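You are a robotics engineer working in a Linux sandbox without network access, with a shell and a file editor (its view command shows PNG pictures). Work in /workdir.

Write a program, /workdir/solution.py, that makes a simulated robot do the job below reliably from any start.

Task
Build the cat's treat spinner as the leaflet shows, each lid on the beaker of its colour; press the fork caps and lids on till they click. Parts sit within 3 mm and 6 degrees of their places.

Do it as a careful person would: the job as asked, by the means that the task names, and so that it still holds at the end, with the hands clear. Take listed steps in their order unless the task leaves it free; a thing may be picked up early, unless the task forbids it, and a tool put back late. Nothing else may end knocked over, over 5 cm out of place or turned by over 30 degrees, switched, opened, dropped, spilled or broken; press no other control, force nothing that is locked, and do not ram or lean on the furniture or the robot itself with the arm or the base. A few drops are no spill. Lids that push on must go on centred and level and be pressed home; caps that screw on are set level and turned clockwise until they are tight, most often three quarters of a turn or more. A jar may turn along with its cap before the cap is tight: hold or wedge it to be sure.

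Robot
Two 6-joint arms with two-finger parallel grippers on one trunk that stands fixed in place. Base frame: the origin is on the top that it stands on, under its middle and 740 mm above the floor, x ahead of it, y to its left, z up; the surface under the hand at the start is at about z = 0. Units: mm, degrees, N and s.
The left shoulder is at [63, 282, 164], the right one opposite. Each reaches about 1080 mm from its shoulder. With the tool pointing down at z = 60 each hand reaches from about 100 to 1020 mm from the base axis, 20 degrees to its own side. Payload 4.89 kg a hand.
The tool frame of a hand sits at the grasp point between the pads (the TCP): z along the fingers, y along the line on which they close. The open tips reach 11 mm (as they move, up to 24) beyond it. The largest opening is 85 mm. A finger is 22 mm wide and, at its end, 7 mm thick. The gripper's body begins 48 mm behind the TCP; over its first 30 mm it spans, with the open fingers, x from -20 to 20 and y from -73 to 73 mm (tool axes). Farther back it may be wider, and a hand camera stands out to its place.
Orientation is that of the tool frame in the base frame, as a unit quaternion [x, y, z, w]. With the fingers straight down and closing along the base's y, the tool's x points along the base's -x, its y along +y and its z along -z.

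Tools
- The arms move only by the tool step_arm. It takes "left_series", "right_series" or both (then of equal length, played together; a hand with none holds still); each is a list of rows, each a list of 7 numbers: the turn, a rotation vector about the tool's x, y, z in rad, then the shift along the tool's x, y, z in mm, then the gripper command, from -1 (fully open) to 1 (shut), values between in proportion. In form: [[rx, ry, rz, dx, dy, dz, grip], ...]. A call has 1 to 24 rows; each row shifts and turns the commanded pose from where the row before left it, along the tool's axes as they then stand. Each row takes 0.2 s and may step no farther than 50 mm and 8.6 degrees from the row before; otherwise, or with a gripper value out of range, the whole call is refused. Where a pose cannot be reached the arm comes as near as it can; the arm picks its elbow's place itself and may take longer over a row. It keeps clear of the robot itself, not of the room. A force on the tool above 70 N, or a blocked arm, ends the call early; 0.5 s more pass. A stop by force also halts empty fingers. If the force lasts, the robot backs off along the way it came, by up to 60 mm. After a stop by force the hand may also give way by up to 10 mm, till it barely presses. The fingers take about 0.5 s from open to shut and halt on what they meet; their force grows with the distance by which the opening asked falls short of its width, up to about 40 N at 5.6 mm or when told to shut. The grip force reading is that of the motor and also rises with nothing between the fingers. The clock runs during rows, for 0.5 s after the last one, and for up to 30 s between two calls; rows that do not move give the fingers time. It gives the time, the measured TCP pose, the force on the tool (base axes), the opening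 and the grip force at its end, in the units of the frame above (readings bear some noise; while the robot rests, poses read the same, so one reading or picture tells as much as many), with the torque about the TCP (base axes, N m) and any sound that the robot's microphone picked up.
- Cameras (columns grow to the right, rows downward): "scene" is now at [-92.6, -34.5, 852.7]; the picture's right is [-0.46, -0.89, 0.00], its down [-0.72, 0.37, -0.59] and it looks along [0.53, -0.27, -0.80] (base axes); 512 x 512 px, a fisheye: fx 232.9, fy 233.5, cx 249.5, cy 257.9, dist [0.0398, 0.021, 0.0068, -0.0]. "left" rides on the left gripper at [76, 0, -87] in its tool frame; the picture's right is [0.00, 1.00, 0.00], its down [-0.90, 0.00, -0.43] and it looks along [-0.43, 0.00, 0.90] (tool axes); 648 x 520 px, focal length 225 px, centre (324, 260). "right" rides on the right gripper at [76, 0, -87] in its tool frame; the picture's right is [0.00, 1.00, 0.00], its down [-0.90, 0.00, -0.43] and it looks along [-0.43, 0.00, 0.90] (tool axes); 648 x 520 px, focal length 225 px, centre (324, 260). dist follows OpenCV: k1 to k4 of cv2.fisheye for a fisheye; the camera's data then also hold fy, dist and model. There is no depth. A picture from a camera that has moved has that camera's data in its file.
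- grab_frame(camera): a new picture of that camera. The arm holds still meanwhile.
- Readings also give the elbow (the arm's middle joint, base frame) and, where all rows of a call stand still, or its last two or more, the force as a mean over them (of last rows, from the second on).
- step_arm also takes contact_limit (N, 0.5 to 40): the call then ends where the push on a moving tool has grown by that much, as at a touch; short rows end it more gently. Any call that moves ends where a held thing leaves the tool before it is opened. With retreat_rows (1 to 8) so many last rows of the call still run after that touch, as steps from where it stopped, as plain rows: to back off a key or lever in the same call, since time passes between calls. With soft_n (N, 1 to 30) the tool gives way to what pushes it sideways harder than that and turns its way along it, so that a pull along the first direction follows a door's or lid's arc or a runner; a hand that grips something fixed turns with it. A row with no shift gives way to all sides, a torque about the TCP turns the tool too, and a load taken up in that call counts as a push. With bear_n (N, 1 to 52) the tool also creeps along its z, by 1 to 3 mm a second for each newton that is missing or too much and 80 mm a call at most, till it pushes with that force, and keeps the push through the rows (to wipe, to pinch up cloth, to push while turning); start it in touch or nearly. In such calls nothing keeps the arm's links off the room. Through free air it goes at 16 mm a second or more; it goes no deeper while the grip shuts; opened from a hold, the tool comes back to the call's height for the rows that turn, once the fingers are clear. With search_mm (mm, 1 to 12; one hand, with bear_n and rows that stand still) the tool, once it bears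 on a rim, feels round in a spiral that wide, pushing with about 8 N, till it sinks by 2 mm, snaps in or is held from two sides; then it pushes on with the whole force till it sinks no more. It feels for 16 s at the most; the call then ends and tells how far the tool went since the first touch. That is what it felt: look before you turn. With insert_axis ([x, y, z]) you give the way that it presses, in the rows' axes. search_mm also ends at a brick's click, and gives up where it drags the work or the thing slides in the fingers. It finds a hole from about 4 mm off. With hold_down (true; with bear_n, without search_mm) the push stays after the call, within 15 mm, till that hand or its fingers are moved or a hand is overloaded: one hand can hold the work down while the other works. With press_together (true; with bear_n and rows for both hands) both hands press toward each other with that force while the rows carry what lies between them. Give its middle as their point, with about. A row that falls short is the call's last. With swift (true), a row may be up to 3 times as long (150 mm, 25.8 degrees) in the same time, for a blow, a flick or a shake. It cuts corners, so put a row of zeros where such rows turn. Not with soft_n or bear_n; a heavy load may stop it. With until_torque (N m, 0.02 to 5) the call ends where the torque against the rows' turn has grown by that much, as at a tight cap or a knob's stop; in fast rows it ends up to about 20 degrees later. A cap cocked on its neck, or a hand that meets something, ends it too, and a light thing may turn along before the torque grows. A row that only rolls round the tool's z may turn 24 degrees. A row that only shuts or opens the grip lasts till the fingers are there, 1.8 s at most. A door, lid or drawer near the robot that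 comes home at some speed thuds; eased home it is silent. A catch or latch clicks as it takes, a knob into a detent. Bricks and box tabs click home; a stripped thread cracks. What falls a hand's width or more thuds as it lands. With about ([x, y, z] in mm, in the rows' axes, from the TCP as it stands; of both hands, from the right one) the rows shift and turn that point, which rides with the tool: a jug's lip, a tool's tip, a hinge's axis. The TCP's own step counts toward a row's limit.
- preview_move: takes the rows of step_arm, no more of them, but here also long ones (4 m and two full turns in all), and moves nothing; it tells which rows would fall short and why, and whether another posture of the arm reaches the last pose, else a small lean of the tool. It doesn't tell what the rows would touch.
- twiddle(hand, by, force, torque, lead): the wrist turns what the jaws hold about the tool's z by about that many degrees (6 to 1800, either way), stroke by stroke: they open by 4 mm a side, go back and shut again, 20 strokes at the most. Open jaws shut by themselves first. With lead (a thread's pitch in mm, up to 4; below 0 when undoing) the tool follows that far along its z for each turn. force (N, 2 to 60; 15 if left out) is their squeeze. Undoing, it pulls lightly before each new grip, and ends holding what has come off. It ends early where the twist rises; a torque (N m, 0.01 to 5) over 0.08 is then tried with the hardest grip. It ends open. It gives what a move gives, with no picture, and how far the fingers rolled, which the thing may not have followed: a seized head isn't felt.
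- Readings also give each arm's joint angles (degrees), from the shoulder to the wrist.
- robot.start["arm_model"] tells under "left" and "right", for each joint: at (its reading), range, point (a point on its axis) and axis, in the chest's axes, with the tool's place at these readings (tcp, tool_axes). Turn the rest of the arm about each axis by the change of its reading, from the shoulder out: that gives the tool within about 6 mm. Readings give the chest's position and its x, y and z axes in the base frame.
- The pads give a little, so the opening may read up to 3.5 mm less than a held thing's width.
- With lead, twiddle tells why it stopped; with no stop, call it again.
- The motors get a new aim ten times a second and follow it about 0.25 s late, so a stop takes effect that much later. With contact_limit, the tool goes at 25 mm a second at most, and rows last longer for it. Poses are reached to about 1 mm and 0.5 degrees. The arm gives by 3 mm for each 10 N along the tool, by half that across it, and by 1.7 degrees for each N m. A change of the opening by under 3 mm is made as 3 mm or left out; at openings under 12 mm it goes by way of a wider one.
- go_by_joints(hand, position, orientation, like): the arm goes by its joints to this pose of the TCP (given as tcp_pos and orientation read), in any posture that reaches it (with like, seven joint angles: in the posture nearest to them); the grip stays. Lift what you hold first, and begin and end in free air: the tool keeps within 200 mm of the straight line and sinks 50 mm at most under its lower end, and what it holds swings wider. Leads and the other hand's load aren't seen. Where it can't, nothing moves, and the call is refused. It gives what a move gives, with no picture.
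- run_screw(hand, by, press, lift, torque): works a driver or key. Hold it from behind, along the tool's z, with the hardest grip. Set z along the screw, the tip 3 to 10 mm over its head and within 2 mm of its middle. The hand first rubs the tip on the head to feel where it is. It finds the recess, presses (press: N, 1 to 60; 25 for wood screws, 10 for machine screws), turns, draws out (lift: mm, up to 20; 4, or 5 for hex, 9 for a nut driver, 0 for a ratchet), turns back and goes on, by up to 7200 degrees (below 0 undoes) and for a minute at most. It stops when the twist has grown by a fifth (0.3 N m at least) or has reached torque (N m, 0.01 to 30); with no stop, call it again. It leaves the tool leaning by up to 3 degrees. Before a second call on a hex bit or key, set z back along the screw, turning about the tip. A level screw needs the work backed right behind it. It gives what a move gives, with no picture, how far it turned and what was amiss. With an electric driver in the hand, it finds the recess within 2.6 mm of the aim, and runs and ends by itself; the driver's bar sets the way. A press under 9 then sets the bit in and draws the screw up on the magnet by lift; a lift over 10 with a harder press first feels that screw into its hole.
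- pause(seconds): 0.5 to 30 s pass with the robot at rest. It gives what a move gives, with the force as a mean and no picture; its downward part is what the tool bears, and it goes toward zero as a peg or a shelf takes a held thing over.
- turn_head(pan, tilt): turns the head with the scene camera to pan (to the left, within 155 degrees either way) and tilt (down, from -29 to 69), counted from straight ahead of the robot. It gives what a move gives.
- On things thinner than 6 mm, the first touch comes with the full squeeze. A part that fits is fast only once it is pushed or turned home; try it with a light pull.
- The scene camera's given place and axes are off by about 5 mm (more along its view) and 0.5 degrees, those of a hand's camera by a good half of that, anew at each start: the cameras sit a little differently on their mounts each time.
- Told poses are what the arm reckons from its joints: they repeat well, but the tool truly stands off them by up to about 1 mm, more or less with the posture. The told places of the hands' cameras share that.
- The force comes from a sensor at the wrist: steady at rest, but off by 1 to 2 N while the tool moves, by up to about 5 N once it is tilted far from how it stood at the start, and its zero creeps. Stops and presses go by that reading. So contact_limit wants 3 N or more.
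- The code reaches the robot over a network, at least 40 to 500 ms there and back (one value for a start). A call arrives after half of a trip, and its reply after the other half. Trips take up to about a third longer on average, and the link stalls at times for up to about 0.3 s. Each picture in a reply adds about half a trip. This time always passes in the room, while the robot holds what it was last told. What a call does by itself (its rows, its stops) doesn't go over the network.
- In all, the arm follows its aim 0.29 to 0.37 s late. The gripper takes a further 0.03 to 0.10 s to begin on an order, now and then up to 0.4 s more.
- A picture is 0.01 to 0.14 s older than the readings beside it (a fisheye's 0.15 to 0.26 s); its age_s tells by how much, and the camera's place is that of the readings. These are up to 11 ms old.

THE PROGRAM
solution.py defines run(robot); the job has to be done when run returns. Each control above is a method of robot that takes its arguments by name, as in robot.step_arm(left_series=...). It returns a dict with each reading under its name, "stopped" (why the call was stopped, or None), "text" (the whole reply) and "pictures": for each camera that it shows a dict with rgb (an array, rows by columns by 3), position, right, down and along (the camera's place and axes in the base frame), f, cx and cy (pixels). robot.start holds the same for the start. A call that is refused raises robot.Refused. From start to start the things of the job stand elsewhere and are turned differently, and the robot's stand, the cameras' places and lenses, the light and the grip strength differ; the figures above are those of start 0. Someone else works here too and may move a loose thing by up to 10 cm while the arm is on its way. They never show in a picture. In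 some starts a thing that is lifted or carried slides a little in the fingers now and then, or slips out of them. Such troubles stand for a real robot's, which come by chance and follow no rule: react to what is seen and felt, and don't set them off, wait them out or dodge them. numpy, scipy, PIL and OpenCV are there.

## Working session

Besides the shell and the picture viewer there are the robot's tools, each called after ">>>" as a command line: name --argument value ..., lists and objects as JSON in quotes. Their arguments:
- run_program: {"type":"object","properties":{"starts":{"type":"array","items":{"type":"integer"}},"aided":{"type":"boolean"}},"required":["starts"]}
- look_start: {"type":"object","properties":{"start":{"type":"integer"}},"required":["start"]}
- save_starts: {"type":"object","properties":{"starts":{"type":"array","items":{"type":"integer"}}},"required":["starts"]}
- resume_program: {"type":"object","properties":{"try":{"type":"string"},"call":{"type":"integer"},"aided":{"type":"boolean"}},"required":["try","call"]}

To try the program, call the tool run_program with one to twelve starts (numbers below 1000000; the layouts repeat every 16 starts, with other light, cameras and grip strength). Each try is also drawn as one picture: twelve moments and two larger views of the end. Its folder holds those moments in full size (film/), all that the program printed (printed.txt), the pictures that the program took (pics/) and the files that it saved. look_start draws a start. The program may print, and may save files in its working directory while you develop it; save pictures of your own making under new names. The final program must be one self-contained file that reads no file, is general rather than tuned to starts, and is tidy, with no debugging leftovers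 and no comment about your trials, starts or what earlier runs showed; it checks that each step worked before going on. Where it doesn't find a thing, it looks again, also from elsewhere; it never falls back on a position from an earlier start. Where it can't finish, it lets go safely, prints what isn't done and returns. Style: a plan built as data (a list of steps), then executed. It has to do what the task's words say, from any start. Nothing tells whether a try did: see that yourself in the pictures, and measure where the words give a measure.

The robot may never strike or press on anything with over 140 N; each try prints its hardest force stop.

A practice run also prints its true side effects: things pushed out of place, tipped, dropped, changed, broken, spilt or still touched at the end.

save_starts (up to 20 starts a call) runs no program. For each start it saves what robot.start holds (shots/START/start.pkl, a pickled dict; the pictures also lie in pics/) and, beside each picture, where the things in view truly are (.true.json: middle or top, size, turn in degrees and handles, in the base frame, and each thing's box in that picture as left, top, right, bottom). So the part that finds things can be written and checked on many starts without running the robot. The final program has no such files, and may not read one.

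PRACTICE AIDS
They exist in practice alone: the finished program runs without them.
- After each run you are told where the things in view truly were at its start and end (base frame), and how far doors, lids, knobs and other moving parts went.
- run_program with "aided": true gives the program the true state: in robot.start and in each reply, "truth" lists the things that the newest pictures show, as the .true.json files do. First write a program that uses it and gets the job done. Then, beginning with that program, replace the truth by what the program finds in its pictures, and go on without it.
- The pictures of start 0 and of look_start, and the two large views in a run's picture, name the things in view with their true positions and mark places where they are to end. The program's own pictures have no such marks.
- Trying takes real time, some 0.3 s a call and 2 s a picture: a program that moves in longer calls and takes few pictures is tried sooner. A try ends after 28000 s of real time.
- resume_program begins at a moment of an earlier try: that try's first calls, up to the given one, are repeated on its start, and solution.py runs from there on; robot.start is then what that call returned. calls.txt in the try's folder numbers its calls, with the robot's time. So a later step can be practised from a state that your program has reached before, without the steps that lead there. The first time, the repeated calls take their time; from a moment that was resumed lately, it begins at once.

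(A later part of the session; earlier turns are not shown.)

>>> run_program --starts '[0,1,2,3,4,5,6,7,8,9,13,15]' --aided true

```text
start 0: the program ran to its end; ended at 70 s after 41 calls; force stops 0; side effects: none; picture: runs/009_start0/film.png
truly, at the start (base frame, mm): spinner base middle [291.0, -66.0, 14.0], turned -89.0 degrees; treat trough middle [119.0, 198.0, 11.0], turned -25.0 degrees; upright middle [418.0, 67.0, 57.0], turned 41.0 degrees; upright middle [138.0, 38.0, 57.0], turned 168.0 degrees; upright middle [288.0, 281.0, 57.0], turned -159.0 degrees; upright middle [412.0, 353.0, 57.0], turned -90.0 degrees; red beaker middle [479.0, -146.0, 40.0], turned -104.0 degrees; yellow beaker middle [410.0, -460.0, 40.0], turned -51.0 degrees; blue beaker middle [345.0, -327.0, 40.0], turned -115.0 degrees; fork cap middle [448.0, 203.0, 9.0], turned -128.0 degrees; fork cap middle [354.0, 194.0, 9.0], turned 160.0 degrees; fork cap middle [645.0, 190.0, 9.0], turned -85.0 degrees; fork cap middle [313.0, 334.0, 9.0], turned 164.0 degrees; red lid middle [440.0, -269.0, 8.0], turned 72.0 degrees; leaflet middle [644.0, -100.0, 133.0], turned -90.0 degrees
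truly, at the end (base frame, mm): spinner base middle [291.0, -66.0, 14.0], turned -89.0 degrees; treat trough middle [119.0, 198.0, 11.0], turned -25.0 degrees; upright middle [418.0, 67.0, 57.0], turned 41.0 degrees; upright middle [138.0, 38.0, 57.0], turned 168.0 degrees; upright middle [288.0, 281.0, 57.0], turned -159.0 degrees; upright middle [412.0, 353.0, 57.0], turned -90.0 degrees; red beaker middle [479.0, -146.0, 40.0], turned -104.0 degrees; yellow beaker middle [410.0, -460.0, 40.0], turned -51.0 degrees; blue beaker middle [345.0, -327.0, 40.0], turned -115.0 degrees; fork cap middle [448.0, 203.0, 9.0], turned -128.0 degrees; fork cap middle [354.0, 194.0, 9.0], turned 160.0 degrees; fork cap middle [645.0, 190.0, 9.0], turned -85.0 degrees; fork cap middle [313.0, 334.0, 9.0], turned 164.0 degrees; red lid middle [440.0, -269.0, 8.0], turned 72.0 degrees; yellow lid middle [149.0, -287.0, 8.0], turned 90.0 degrees; blue lid middle [219.0, -389.0, 8.0], turned -44.0 degrees
real 53.05998420715332 17

start 1: the program ran to its end; ended at 66 s after 41 calls; force stops 0; side effects: none; picture: runs/009_start1/film.png
truly, at the start (base frame, mm): spinner base middle [302.0, -45.0, 14.0], turned -92.0 degrees; treat trough middle [280.0, 287.0, 11.0], turned -90.0 degrees; upright middle [412.0, 195.0, 57.0], turned -175.0 degrees; upright middle [147.0, 185.0, 15.0], turned -151.0 degrees; upright middle [212.0, 233.0, 21.0], turned 180.0 degrees; upright middle [463.0, -7.0, 57.0], turned 34.0 degrees; red beaker middle [429.0, -278.0, 40.0], turned -3.0 degrees; yellow beaker middle [455.0, -150.0, 40.0], turned -69.0 degrees; blue beaker middle [324.0, -391.0, 40.0], turned 166.0 degrees; fork cap middle [125.0, 27.0, 9.0],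 turned -94.0 degrees; fork cap middle [406.0, 392.0, 9.0], turned -69.0 degrees; fork cap middle [376.0, 274.0, 9.0], turned -119.0 degrees; fork cap middle [503.0, 58.0, 9.0], turned 8.0 degrees; red lid middle [334.0, -305.0, 8.0], turned 163.0 degrees; yellow lid middle [87.0, -184.0, 8.0], turned -18.0 degrees; blue lid middle [453.0, -374.0, 8.0], turned -133.0 degrees
truly, at the end (base frame, mm): spinner base middle [302.0, -45.0, 14.0], turned -92.0 degrees; treat trough middle [280.0, 287.0, 11.0], turned -90.0 degrees; upright middle [412.0, 195.0, 57.0], turned -175.0 degrees; upright middle [147.0, 185.0, 15.0], turned -151.0 degrees; upright middle [212.0, 233.0, 21.0], turned 180.0 degrees; upright middle [463.0, -7.0, 57.0], turned 34.0 degrees; red beaker middle [429.0, -278.0, 40.0], turned -3.0 degrees; yellow beaker middle [455.0, -150.0, 40.0], turned -69.0 degrees; blue beaker middle [324.0, -391.0, 40.0], turned 166.0 degrees; fork cap middle [125.0, 27.0, 9.0], turned -94.0 degrees; fork cap middle [406.0, 392.0, 9.0], turned -69.0 degrees; fork cap middle [376.0, 274.0, 9.0], turned -119.0 degrees; fork cap middle [503.0, 58.0, 9.0], turned 8.0 degrees; red lid middle [334.0, -305.0, 8.0], turned 163.0 degrees; yellow lid middle [87.0, -184.0, 8.0], turned -18.0 degrees; blue lid middle [453.0, -374.0, 8.0], turned -133.0 degrees
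real 52.140453577041626 16

start 2: the program ran to its end; ended at 61 s after 41 calls; force stops 0; side effects: none; picture: runs/009_start2/film.png
truly, at the start (base frame, mm): spinner base middle [334.0, -48.0, 14.0], turned -94.0 degrees; treat trough middle [396.0, 245.0, 11.0], turned -96.0 degrees; upright middle [508.0, 350.0, 57.0], turned 119.0 degrees; upright middle [144.0, 215.0, 57.0], turned 26.0 degrees; upright middle [489.0, 67.0, 57.0], turned 11.0 degrees; upright middle [496.0, 136.0, 57.0], turned 145.0 degrees; red beaker middle [436.0, -426.0, 40.0], turned -179.0 degrees; yellow beaker middle [192.0, -427.0, 40.0], turned -99.0 degrees; blue beaker middle [478.0, -547.0, 40.0], turned -156.0 degrees; fork cap middle [226.0, 278.0, 9.0], turned 31.0 degrees; fork cap middle [141.0, -64.0, 9.0], turned -172.0 degrees; fork cap middle [515.0, 467.0, 9.0], turned -131.0 degrees; red lid middle [87.0, -201.0, 8.0], turned 53.0 degrees; yellow lid middle [320.0, -377.0, 8.0], turned 130.0 degrees; blue lid middle [387.0, -273.0, 8.0], turned 25.0 degrees; leaflet middle [647.0, -32.0, 133.0], turned -88.0 degrees
truly, at the end (base frame, mm): spinner base middle [334.0, -48.0, 14.0], turned -94.0 degrees; treat trough middle [396.0, 245.0, 11.0], turned -96.0 degrees; upright middle [508.0, 350.0, 57.0], turned 119.0 degrees; upright middle [144.0, 215.0, 57.0], turned 26.0 degrees; upright middle [489.0, 67.0, 57.0], turned 11.0 degrees; upright middle [496.0, 136.0, 57.0], turned 145.0 degrees; red beaker middle [436.0, -426.0, 40.0], turned -179.0 degrees; yellow beaker middle [192.0, -427.0, 40.0], turned -99.0 degrees; blue beaker middle [478.0, -547.0, 40.0], turned -156.0 degrees; fork cap middle [226.0, 278.0, 9.0],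 turned 31.0 degrees; fork cap middle [141.0, -64.0, 9.0], turned -172.0 degrees; fork cap middle [515.0, 467.0, 9.0], turned -131.0 degrees; fork cap middle [229.0, 438.0, 9.0], turned -134.0 degrees; red lid middle [87.0, -201.0, 8.0], turned 53.0 degrees; yellow lid middle [320.0, -377.0, 8.0], turned 130.0 degrees; blue lid middle [387.0, -273.0, 8.0], turned 25.0 degrees
real 50.68724989891052 17

start 3: the program ran to its end; ended at 54 s after 41 calls; force stops 0; side effects: none; picture: runs/009_start3/film.png
truly, at the start (base frame, mm): spinner base middle [310.0, -45.0, 14.0], turned -178.0 degrees; treat trough middle [416.0, 145.0, 11.0], turned 179.0 degrees; upright middle [283.0, 285.0, 57.0], turned 20.0 degrees; upright middle [513.0, 422.0, 57.0], turned 79.0 degrees; upright middle [201.0, 320.0, 57.0], turned -175.0 degrees; upright middle [279.0, 467.0, 57.0], turned -158.0 degrees; red beaker middle [346.0, -272.0, 40.0], turned -68.0 degrees; yellow beaker middle [494.0, -490.0, 40.0], turned -37.0 degrees; blue beaker middle [156.0, -227.0, 40.0], turned -43.0 degrees; fork cap middle [275.0, 173.0, 9.0], turned 163.0 degrees; fork cap middle [464.0, 346.0, 9.0], turned 66.0 degrees; fork cap middle [403.0, 247.0, 9.0], turned -172.0 degrees; fork cap middle [455.0, 458.0, 9.0], turned 67.0 degrees; red lid middle [393.0, -574.0, 8.0], turned -98.0 degrees; yellow lid middle [250.0, -231.0, 8.0], turned 7.0 degrees; blue lid middle [231.0, -445.0, 8.0], turned 53.0 degrees
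truly, at the end (base frame, mm): spinner base middle [310.0, -45.0, 14.0], turned -178.0 degrees; treat trough middle [416.0, 145.0, 11.0], turned 179.0 degrees; upright middle [283.0, 285.0, 57.0], turned 20.0 degrees; upright middle [513.0, 422.0, 57.0], turned 79.0 degrees; upright middle [201.0, 320.0, 57.0], turned -175.0 degrees; upright middle [279.0, 467.0, 57.0], turned -158.0 degrees; red beaker middle [346.0, -272.0, 40.0], turned -68.0 degrees; yellow beaker middle [494.0, -490.0, 40.0], turned -37.0 degrees; blue beaker middle [156.0, -227.0, 40.0], turned -43.0 degrees; fork cap middle [275.0, 173.0, 9.0], turned 163.0 degrees; fork cap middle [464.0, 346.0, 9.0], turned 66.0 degrees; fork cap middle [403.0, 247.0, 9.0], turned -172.0 degrees; fork cap middle [455.0, 458.0, 9.0], turned 67.0 degrees; red lid middle [393.0, -574.0, 8.0], turned -98.0 degrees; yellow lid middle [250.0, -231.0, 8.0], turned 7.0 degrees; blue lid middle [231.0, -445.0, 8.0], turned 53.0 degrees
real 43.68546199798584 17

start 4: the program ran to its end; ended at 62 s after 41 calls; force stops 0; side effects: none; picture: runs/009_start4/film.png
truly, at the start (base frame, mm): spinner base middle [332.0, 33.0, 14.0], turned 91.0 degrees; treat trough middle [80.0, 205.0, 11.0], turned -167.0 degrees; upright middle [306.0, 240.0, 57.0], turned 55.0 degrees; upright middle [397.0, 270.0, 57.0], turned -167.0 degrees; upright middle [482.0, 467.0, 57.0], turned -91.0 degrees; upright middle [463.0, 237.0, 57.0], turned -56.0 degrees; red beaker middle [615.0, -186.0, 40.0], turned 8.0 degrees; yellow beaker middle [344.0, -300.0, 40.0], turned -138.0 degrees; blue beaker middle [206.0, -504.0, 40.0], turned -100.0 degrees; fork cap middle [170.0, 36.0, 9.0], turned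 69.0 degrees; fork cap middle [324.0, 409.0, 9.0], turned -170.0 degrees; fork cap middle [406.0, 395.0, 9.0], turned -6.0 degrees; red lid middle [202.0, -359.0, 8.0], turned -172.0 degrees; yellow lid middle [139.0, -84.0, 8.0], turned 96.0 degrees; blue lid middle [360.0, -443.0, 8.0], turned 112.0 degrees; leaflet middle [637.0, 155.0, 133.0], turned -85.0 degrees
truly, at the end (base frame, mm): spinner base middle [332.0, 33.0, 14.0], turned 91.0 degrees; treat trough middle [80.0, 205.0, 11.0], turned -167.0 degrees; upright middle [306.0, 240.0, 57.0], turned 55.0 degrees; upright middle [397.0, 270.0, 57.0], turned -167.0 degrees; upright middle [482.0, 467.0, 57.0], turned -91.0 degrees; upright middle [463.0, 237.0, 57.0], turned -56.0 degrees; red beaker middle [615.0, -186.0, 40.0], turned 8.0 degrees; yellow beaker middle [344.0, -300.0, 40.0], turned -138.0 degrees; blue beaker middle [206.0, -504.0, 40.0], turned -100.0 degrees; fork cap middle [170.0, 36.0, 9.0], turned 69.0 degrees; fork cap middle [238.0, 492.0, 9.0], turned 50.0 degrees; fork cap middle [324.0, 409.0, 9.0], turned -170.0 degrees; fork cap middle [406.0, 395.0, 9.0], turned -6.0 degrees; red lid middle [202.0, -359.0, 8.0], turned -172.0 degrees; yellow lid middle [139.0, -84.0, 8.0], turned 96.0 degrees; blue lid middle [360.0, -443.0, 8.0], turned 112.0 degrees
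real 51.00707221031189 17

start 5: the program ran to its end; ended at 56 s after 41 calls; force stops 0; side effects: none; picture: runs/009_start5/film.png
truly, at the start (base frame, mm): spinner base middle [301.0, 41.0, 14.0], turned -89.0 degrees; treat trough middle [536.0, 387.0, 11.0], turned -20.0 degrees; upright middle [249.0, 247.0, 57.0], turned 65.0 degrees; upright middle [509.0, 259.0, 57.0], turned 51.0 degrees; red beaker middle [407.0, -303.0, 40.0], turned 163.0 degrees; yellow beaker middle [454.0, -92.0, 40.0], turned -81.0 degrees; blue beaker middle [354.0, -481.0, 40.0], turned -132.0 degrees; fork cap middle [137.0, 103.0, 9.0], turned -47.0 degrees; fork cap middle [478.0, 205.0, 9.0], turned 143.0 degrees; fork cap middle [413.0, 480.0, 9.0], turned 99.0 degrees; red lid middle [265.0, -236.0, 8.0], turned 162.0 degrees; yellow lid middle [125.0, -255.0, 8.0], turned 92.0 degrees; blue lid middle [542.0, -379.0, 8.0], turned 177.0 degrees; leaflet middle [624.0, -27.0, 133.0], turned -89.0 degrees
truly, at the end (base frame, mm): spinner base middle [301.0, 41.0, 14.0], turned -89.0 degrees; treat trough middle [536.0, 387.0, 11.0], turned -20.0 degrees; upright middle [249.0, 247.0, 57.0], turned 65.0 degrees; upright middle [509.0, 259.0, 57.0], turned 51.0 degrees; upright middle [177.0, 280.0, 57.0], turned -47.0 degrees; upright middle [297.0, 563.0, 57.0], turned 125.0 degrees; red beaker middle [407.0, -303.0, 40.0], turned 163.0 degrees; yellow beaker middle [454.0, -92.0, 40.0], turned -81.0 degrees; blue beaker middle [354.0, -481.0, 40.0], turned -132.0 degrees; fork cap middle [137.0, 103.0, 9.0], turned -47.0 degrees; fork cap middle [478.0, 205.0, 9.0], turned 143.0 degrees; fork cap middle [413.0, 480.0, 9.0], turned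 99.0 degrees; red lid middle [265.0, -236.0, 8.0], turned 162.0 degrees; yellow lid middle [125.0, -255.0, 8.0], turned 92.0 degrees; blue lid middle [542.0, -379.0, 8.0], turned 177.0 degrees
real 45.767742395401 17

start 6: the program ran to its end; ended at 65 s after 41 calls; force stops 0; side effects: none; picture: runs/009_start6/film.png
truly, at the start (base frame, mm): spinner base middle [253.0, -45.0, 14.0], turned -91.0 degrees; treat trough middle [333.0, 275.0, 11.0], turned -87.0 degrees; upright middle [557.0, 343.0, 57.0], turned 41.0 degrees; upright middle [482.0, 7.0, 57.0], turned 77.0 degrees; upright middle [416.0, 194.0, 57.0], turned -1.0 degrees; upright middle [202.0, 335.0, 57.0], turned -76.0 degrees; red beaker middle [476.0, -79.0, 40.0], turned 114.0 degrees; yellow beaker middle [356.0, -297.0, 40.0], turned 127.0 degrees; blue beaker middle [485.0, -243.0, 40.0], turned 145.0 degrees; fork cap middle [425.0, 378.0, 9.0], turned 37.0 degrees; fork cap middle [63.0, 69.0, 9.0], turned 117.0 degrees; yellow lid middle [187.0, -289.0, 8.0], turned 1.0 degrees; blue lid middle [384.0, -481.0, 8.0], turned -129.0 degrees; leaflet middle [646.0, -32.0, 133.0], turned -90.0 degrees
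truly, at the end (base frame, mm): spinner base middle [253.0, -45.0, 14.0], turned -91.0 degrees; treat trough middle [333.0, 275.0, 11.0], turned -87.0 degrees; upright middle [557.0, 343.0, 57.0], turned 41.0 degrees; upright middle [482.0, 7.0, 57.0], turned 77.0 degrees; upright middle [416.0, 194.0, 57.0], turned -1.0 degrees; upright middle [202.0, 335.0, 57.0], turned -76.0 degrees; red beaker middle [476.0, -79.0, 40.0], turned 114.0 degrees; yellow beaker middle [356.0, -297.0, 40.0], turned 127.0 degrees; blue beaker middle [485.0, -243.0, 40.0], turned 145.0 degrees; fork cap middle [425.0, 378.0, 9.0], turned 37.0 degrees; fork cap middle [242.0, 500.0, 9.0], turned 135.0 degrees; fork cap middle [63.0, 69.0, 9.0], turned 117.0 degrees; fork cap middle [75.0, 287.0, 9.0], turned 38.0 degrees; red lid middle [247.0, -583.0, 8.0], turned 122.0 degrees; yellow lid middle [187.0, -289.0, 8.0], turned 1.0 degrees; blue lid middle [384.0, -481.0, 8.0], turned -129.0 degrees
real 52.105677127838135 17

start 7: the program ran to its end; ended at 60 s after 41 calls; force stops 0; side effects: none; picture: runs/009_start7/film.png
truly, at the start (base frame, mm): spinner base middle [230.0, -121.0, 14.0], turned 84.0 degrees; treat trough middle [404.0, 191.0, 11.0], turned -97.0 degrees; upright middle [289.0, 139.0, 57.0], turned -10.0 degrees; upright middle [270.0, 339.0, 57.0], turned 170.0 degrees; upright middle [255.0, 287.0, 57.0], turned -83.0 degrees; upright middle [314.0, 410.0, 57.0], turned -36.0 degrees; red beaker middle [396.0, -231.0, 40.0], turned -56.0 degrees; yellow beaker middle [389.0, -368.0, 40.0], turned 82.0 degrees; blue beaker middle [429.0, -491.0, 40.0], turned -105.0 degrees; fork cap middle [202.0, 142.0, 9.0], turned -68.0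 degrees; fork cap middle [518.0, 270.0, 9.0], turned 142.0 degrees; fork cap middle [405.0, 41.0, 9.0], turned -48.0 degrees; fork cap middle [48.0, 238.0, 9.0], turned 8.0 degrees; red lid middle [428.0, -121.0, 8.0], turned -23.0 degrees; yellow lid middle [340.0, -512.0, 8.0], turned 5.0 degrees; blue lid middle [201.0, -394.0, 8.0], turned -147.0 degrees
truly, at the end (base frame, mm): spinner base middle [230.0, -121.0, 14.0], turned 84.0 degrees; treat trough middle [404.0, 191.0, 11.0], turned -97.0 degrees; upright middle [289.0, 139.0, 57.0], turned -10.0 degrees; upright middle [270.0, 339.0, 57.0], turned 170.0 degrees; upright middle [255.0, 287.0, 57.0], turned -83.0 degrees; upright middle [314.0, 410.0, 57.0], turned -36.0 degrees; red beaker middle [396.0, -231.0, 40.0], turned -56.0 degrees; yellow beaker middle [389.0, -368.0, 40.0], turned 82.0 degrees; blue beaker middle [429.0, -491.0, 40.0], turned -105.0 degrees; fork cap middle [202.0, 142.0, 9.0], turned -68.0 degrees; fork cap middle [518.0, 270.0, 9.0], turned 142.0 degrees; fork cap middle [405.0, 41.0, 9.0], turned -48.0 degrees; fork cap middle [48.0, 238.0, 9.0], turned 8.0 degrees; red lid middle [428.0, -121.0, 8.0], turned -23.0 degrees; yellow lid middle [340.0, -512.0, 8.0], turned 5.0 degrees; blue lid middle [201.0, -394.0, 8.0], turned -147.0 degrees
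real 47.88188719749451 16

start 8: the program ran to its end; ended at 72 s after 39 calls; force stops 0; side effects: none; picture: runs/009_start8/film.png
truly, at the start (base frame, mm): spinner base middle [298.0, -182.0, 14.0], turned -27.0 degrees; treat trough middle [416.0, 170.0, 11.0], turned -74.0 degrees; upright middle [278.0, 202.0, 57.0], turned -87.0 degrees; upright middle [541.0, 17.0, 57.0], turned -8.0 degrees; upright middle [316.0, 263.0, 57.0], turned 172.0 degrees; upright middle [450.0, 347.0, 57.0], turned 89.0 degrees; red beaker middle [446.0, -407.0, 40.0], turned -56.0 degrees; yellow beaker middle [348.0, -393.0, 40.0], turned 106.0 degrees; blue beaker middle [495.0, -556.0, 40.0], turned -124.0 degrees; fork cap middle [270.0, 9.0, 9.0], turned -50.0 degrees; fork cap middle [523.0, 214.0, 9.0], turned 156.0 degrees; fork cap middle [272.0, 97.0, 9.0], turned 75.0 degrees; fork cap middle [387.0, 354.0, 9.0], turned -76.0 degrees; blue lid middle [336.0, -563.0, 8.0], turned 42.0 degrees; leaflet middle [647.0, -235.0, 133.0], turned -94.0 degrees
truly, at the end (base frame, mm): spinner base middle [298.0, -182.0, 14.0], turned -27.0 degrees; treat trough middle [416.0, 170.0, 11.0], turned -74.0 degrees; upright middle [278.0, 202.0, 57.0], turned -87.0 degrees; upright middle [541.0, 17.0, 57.0], turned -8.0 degrees; upright middle [316.0, 263.0, 57.0], turned 172.0 degrees; upright middle [450.0, 347.0, 57.0], turned 89.0 degrees; red beaker middle [446.0, -407.0, 40.0], turned -56.0 degrees; yellow beaker middle [348.0, -393.0, 40.0], turned 106.0 degrees; blue beaker middle [495.0, -556.0, 40.0], turned -124.0 degrees; fork cap middle [270.0, 9.0, 9.0], turned -50.0 degrees; fork cap middle [523.0, 214.0, 9.0], turned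 156.0 degrees; fork cap middle [272.0, 97.0, 9.0], turned 75.0 degrees; fork cap middle [387.0, 354.0, 9.0], turned -76.0 degrees; red lid middle [145.0, -604.0, 8.0], turned -100.0 degrees; yellow lid middle [172.0, -504.0, 8.0], turned -113.0 degrees; blue lid middle [336.0, -563.0, 8.0], turned 42.0 degrees
no way left [ 333.97376745 -251.10192489  290.        ]
real 53.303446531295776 17

start 9: the program ran to its end; ended at 58 s after 39 calls; force stops 0; side effects: none; picture: runs/009_start9/film.png
truly, at the start (base frame, mm): spinner base middle [275.0, -136.0, 14.0], turned 170.0 degrees; treat trough middle [289.0, 302.0, 11.0], turned -63.0 degrees; upright middle [438.0, 64.0, 57.0], turned 113.0 degrees; upright middle [495.0, -150.0, 57.0], turned -125.0 degrees; upright middle [139.0, 15.0, 57.0], turned 11.0 degrees; upright middle [449.0, 227.0, 57.0], turned -86.0 degrees; red beaker middle [535.0, -328.0, 40.0], turned -143.0 degrees; yellow beaker middle [413.0, -352.0, 40.0], turned -83.0 degrees; blue beaker middle [513.0, -450.0, 40.0], turned 92.0 degrees; fork cap middle [414.0, 161.0, 9.0], turned -100.0 degrees; fork cap middle [518.0, 422.0, 9.0], turned -103.0 degrees; fork cap middle [256.0, 59.0, 9.0], turned 61.0 degrees; fork cap middle [473.0, 145.0, 9.0], turned -148.0 degrees; red lid middle [193.0, -522.0, 8.0], turned 51.0 degrees; leaflet middle [636.0, -29.0, 133.0], turned -88.0 degrees
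truly, at the end (base frame, mm): spinner base middle [275.0, -136.0, 14.0], turned 170.0 degrees; treat trough middle [289.0, 302.0, 11.0], turned -63.0 degrees; upright middle [438.0, 64.0, 57.0], turned 113.0 degrees; upright middle [495.0, -150.0, 57.0], turned -125.0 degrees; upright middle [139.0, 15.0, 57.0], turned 11.0 degrees; upright middle [449.0, 227.0, 57.0], turned -86.0 degrees; red beaker middle [535.0, -328.0, 40.0], turned -143.0 degrees; yellow beaker middle [413.0, -352.0, 40.0], turned -83.0 degrees; blue beaker middle [513.0, -450.0, 40.0], turned 92.0 degrees; fork cap middle [414.0, 161.0, 9.0], turned -100.0 degrees; fork cap middle [518.0, 422.0, 9.0], turned -103.0 degrees; fork cap middle [256.0, 59.0, 9.0], turned 61.0 degrees; fork cap middle [473.0, 145.0, 9.0], turned -148.0 degrees; red lid middle [193.0, -522.0, 8.0], turned 51.0 degrees; yellow lid middle [176.0, -305.0, 8.0], turned -36.0 degrees; blue lid middle [364.0, -535.0, 8.0], turned -15.0 degrees
no way left [ 370.91422521 -167.14528313  290.        ]
real 45.724562883377075 17

start 13: the program ran to its end; ended at 69 s after 41 calls; force stops 0; side effects: none; picture: runs/009_start13/film.png
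truly, at the start (base frame, mm): spinner base middle [240.0, 32.0, 14.0], turned 146.0 degrees; treat trough middle [284.0, 556.0, 11.0], turned 154.0 degrees; upright middle [508.0, 467.0, 57.0], turned -145.0 degrees; upright middle [212.0, 244.0, 57.0], turned 39.0 degrees; upright middle [543.0, 413.0, 57.0], turned -55.0 degrees; upright middle [151.0, 264.0, 57.0], turned 21.0 degrees; red beaker middle [203.0, -309.0, 40.0], turned 123.0 degrees; yellow beaker middle [572.0, -154.0, 40.0], turned -91.0 degrees; blue beaker middle [584.0, -269.0, 40.0], turned 156.0 degrees; fork cap middle [450.0, 287.0, 9.0], turned 151.0 degrees; fork cap middle [292.0, 425.0, 9.0], turned -121.0 degrees; fork cap middle [267.0, 343.0, 9.0], turned 2.0 degrees; fork cap middle [185.0, 352.0, 9.0], turned -124.0 degrees; red lid middle [256.0, -190.0, 8.0], turned 77.0 degrees; yellow lid middle [368.0, -188.0, 8.0], turned 99.0 degrees; blue lid middle [415.0, -352.0, 8.0], turned -82.0 degrees
truly, at the end (base frame, mm): spinner base middle [240.0, 32.0, 14.0], turned 146.0 degrees; treat trough middle [284.0, 556.0, 11.0], turned 154.0 degrees; upright middle [508.0, 467.0, 57.0], turned -145.0 degrees; upright middle [212.0, 244.0, 57.0], turned 39.0 degrees; upright middle [543.0, 413.0, 57.0], turned -55.0 degrees; upright middle [151.0, 264.0, 57.0], turned 21.0 degrees; red beaker middle [203.0, -309.0, 40.0], turned 123.0 degrees; yellow beaker middle [572.0, -154.0, 40.0], turned -91.0 degrees; blue beaker middle [584.0, -269.0, 40.0], turned 156.0 degrees; fork cap middle [450.0, 287.0, 9.0], turned 151.0 degrees; fork cap middle [292.0, 425.0, 9.0], turned -121.0 degrees; fork cap middle [267.0, 343.0, 9.0], turned 2.0 degrees; fork cap middle [185.0, 352.0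, 9.0], turned -124.0 degrees; red lid middle [256.0, -190.0, 8.0], turned 77.0 degrees; yellow lid middle [368.0, -188.0, 8.0], turned 99.0 degrees; blue lid middle [415.0, -352.0, 8.0], turned -82.0 degrees
real 52.94602584838867 16

start 15: the program ran to its end; ended at 54 s after 35 calls; force stops 0; side effects: none; picture: runs/009_start15/film.png
truly, at the start (base frame, mm): spinner base middle [65.0, -155.0, 14.0], turned 178.0 degrees; treat trough middle [372.0, 310.0, 11.0], turned -149.0 degrees; upright middle [311.0, -171.0, 57.0], turned 63.0 degrees; upright middle [429.0, 95.0, 57.0], turned 177.0 degrees; upright middle [344.0, 177.0, 57.0], turned 158.0 degrees; upright middle [162.0, 207.0, 57.0], turned 75.0 degrees; red beaker middle [337.0, -457.0, 40.0], turned -9.0 degrees; yellow beaker middle [167.0, -318.0, 40.0], turned -19.0 degrees; blue beaker middle [160.0, -663.0, 40.0], turned 110.0 degrees; fork cap middle [36.0, 173.0, 9.0], turned -6.0 degrees; fork cap middle [127.0, 15.0, 9.0], turned -111.0 degrees; fork cap middle [309.0, -111.0, 9.0], turned -79.0 degrees; fork cap middle [344.0, -55.0, 9.0], turned 21.0 degrees; red lid middle [-64.0, -359.0, 8.0], turned 30.0 degrees; yellow lid middle [269.0, -553.0, 8.0], turned 41.0 degrees; blue lid middle [12.0, -668.0, 8.0], turned 114.0 degrees
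truly, at the end (base frame, mm): spinner base middle [65.0, -155.0, 14.0], turned 178.0 degrees; treat trough middle [372.0, 310.0, 11.0], turned -149.0 degrees; upright middle [311.0, -171.0, 57.0], turned 63.0 degrees; upright middle [429.0, 95.0, 57.0], turned 177.0 degrees; upright middle [344.0, 177.0, 57.0], turned 158.0 degrees; upright middle [162.0, 207.0, 57.0], turned 75.0 degrees; red beaker middle [337.0, -457.0, 40.0], turned -9.0 degrees; yellow beaker middle [167.0, -318.0, 40.0], turned -19.0 degrees; blue beaker middle [160.0, -663.0, 40.0], turned 110.0 degrees; fork cap middle [36.0, 173.0, 9.0], turned -6.0 degrees; fork cap middle [127.0, 15.0, 9.0], turned -111.0 degrees; fork cap middle [309.0, -111.0, 9.0], turned -79.0 degrees; fork cap middle [344.0, -55.0, 9.0], turned 21.0 degrees; red lid middle [-64.0, -359.0, 8.0], turned 30.0 degrees; yellow lid middle [269.0, -553.0, 8.0], turned 41.0 degrees; leaflet middle [504.0, -255.0, 133.0], turned -90.0 degrees
no way left [  46.04365875 -153.42707481  290.        ]
no way left [  -5.51886155 -215.44682678  290.        ]
no way left [  70.78203802 -125.20293727  290.        ]
real 45.65943455696106 17
```

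```bash
cd /workdir && ls && ls dev dev/src runs && wc -l dev/src/* dev/*.py
```

```text
dev
pics
runs
shots
solution.py
start0
view
dev:
ba0.py
base0.py
bound.pkl
build.py
fitcol.py
fitcol2.py
lib.py
src
util.py
x_survey.py

dev/src:
00_head.py
10_geometry.py
20_arm.py
50_rig.py

runs:
002_start1
003_start0
005_start0
006_start0
007_start0
008_start0
009_start0
009_start1
009_start13
009_start15
009_start2
009_start3
009_start4
009_start5
009_start6
009_start7
009_start8
009_start9
   18 dev/src/00_head.py
   90 dev/src/10_geometry.py
  200 dev/src/20_arm.py
   62 dev/src/50_rig.py
   78 dev/ba0.py
   56 dev/base0.py
    5 dev/build.py
   48 dev/fitcol.py
   37 dev/fitcol2.py
  376 dev/lib.py
   14 dev/util.py
   35 dev/x_survey.py
 1019 total
```

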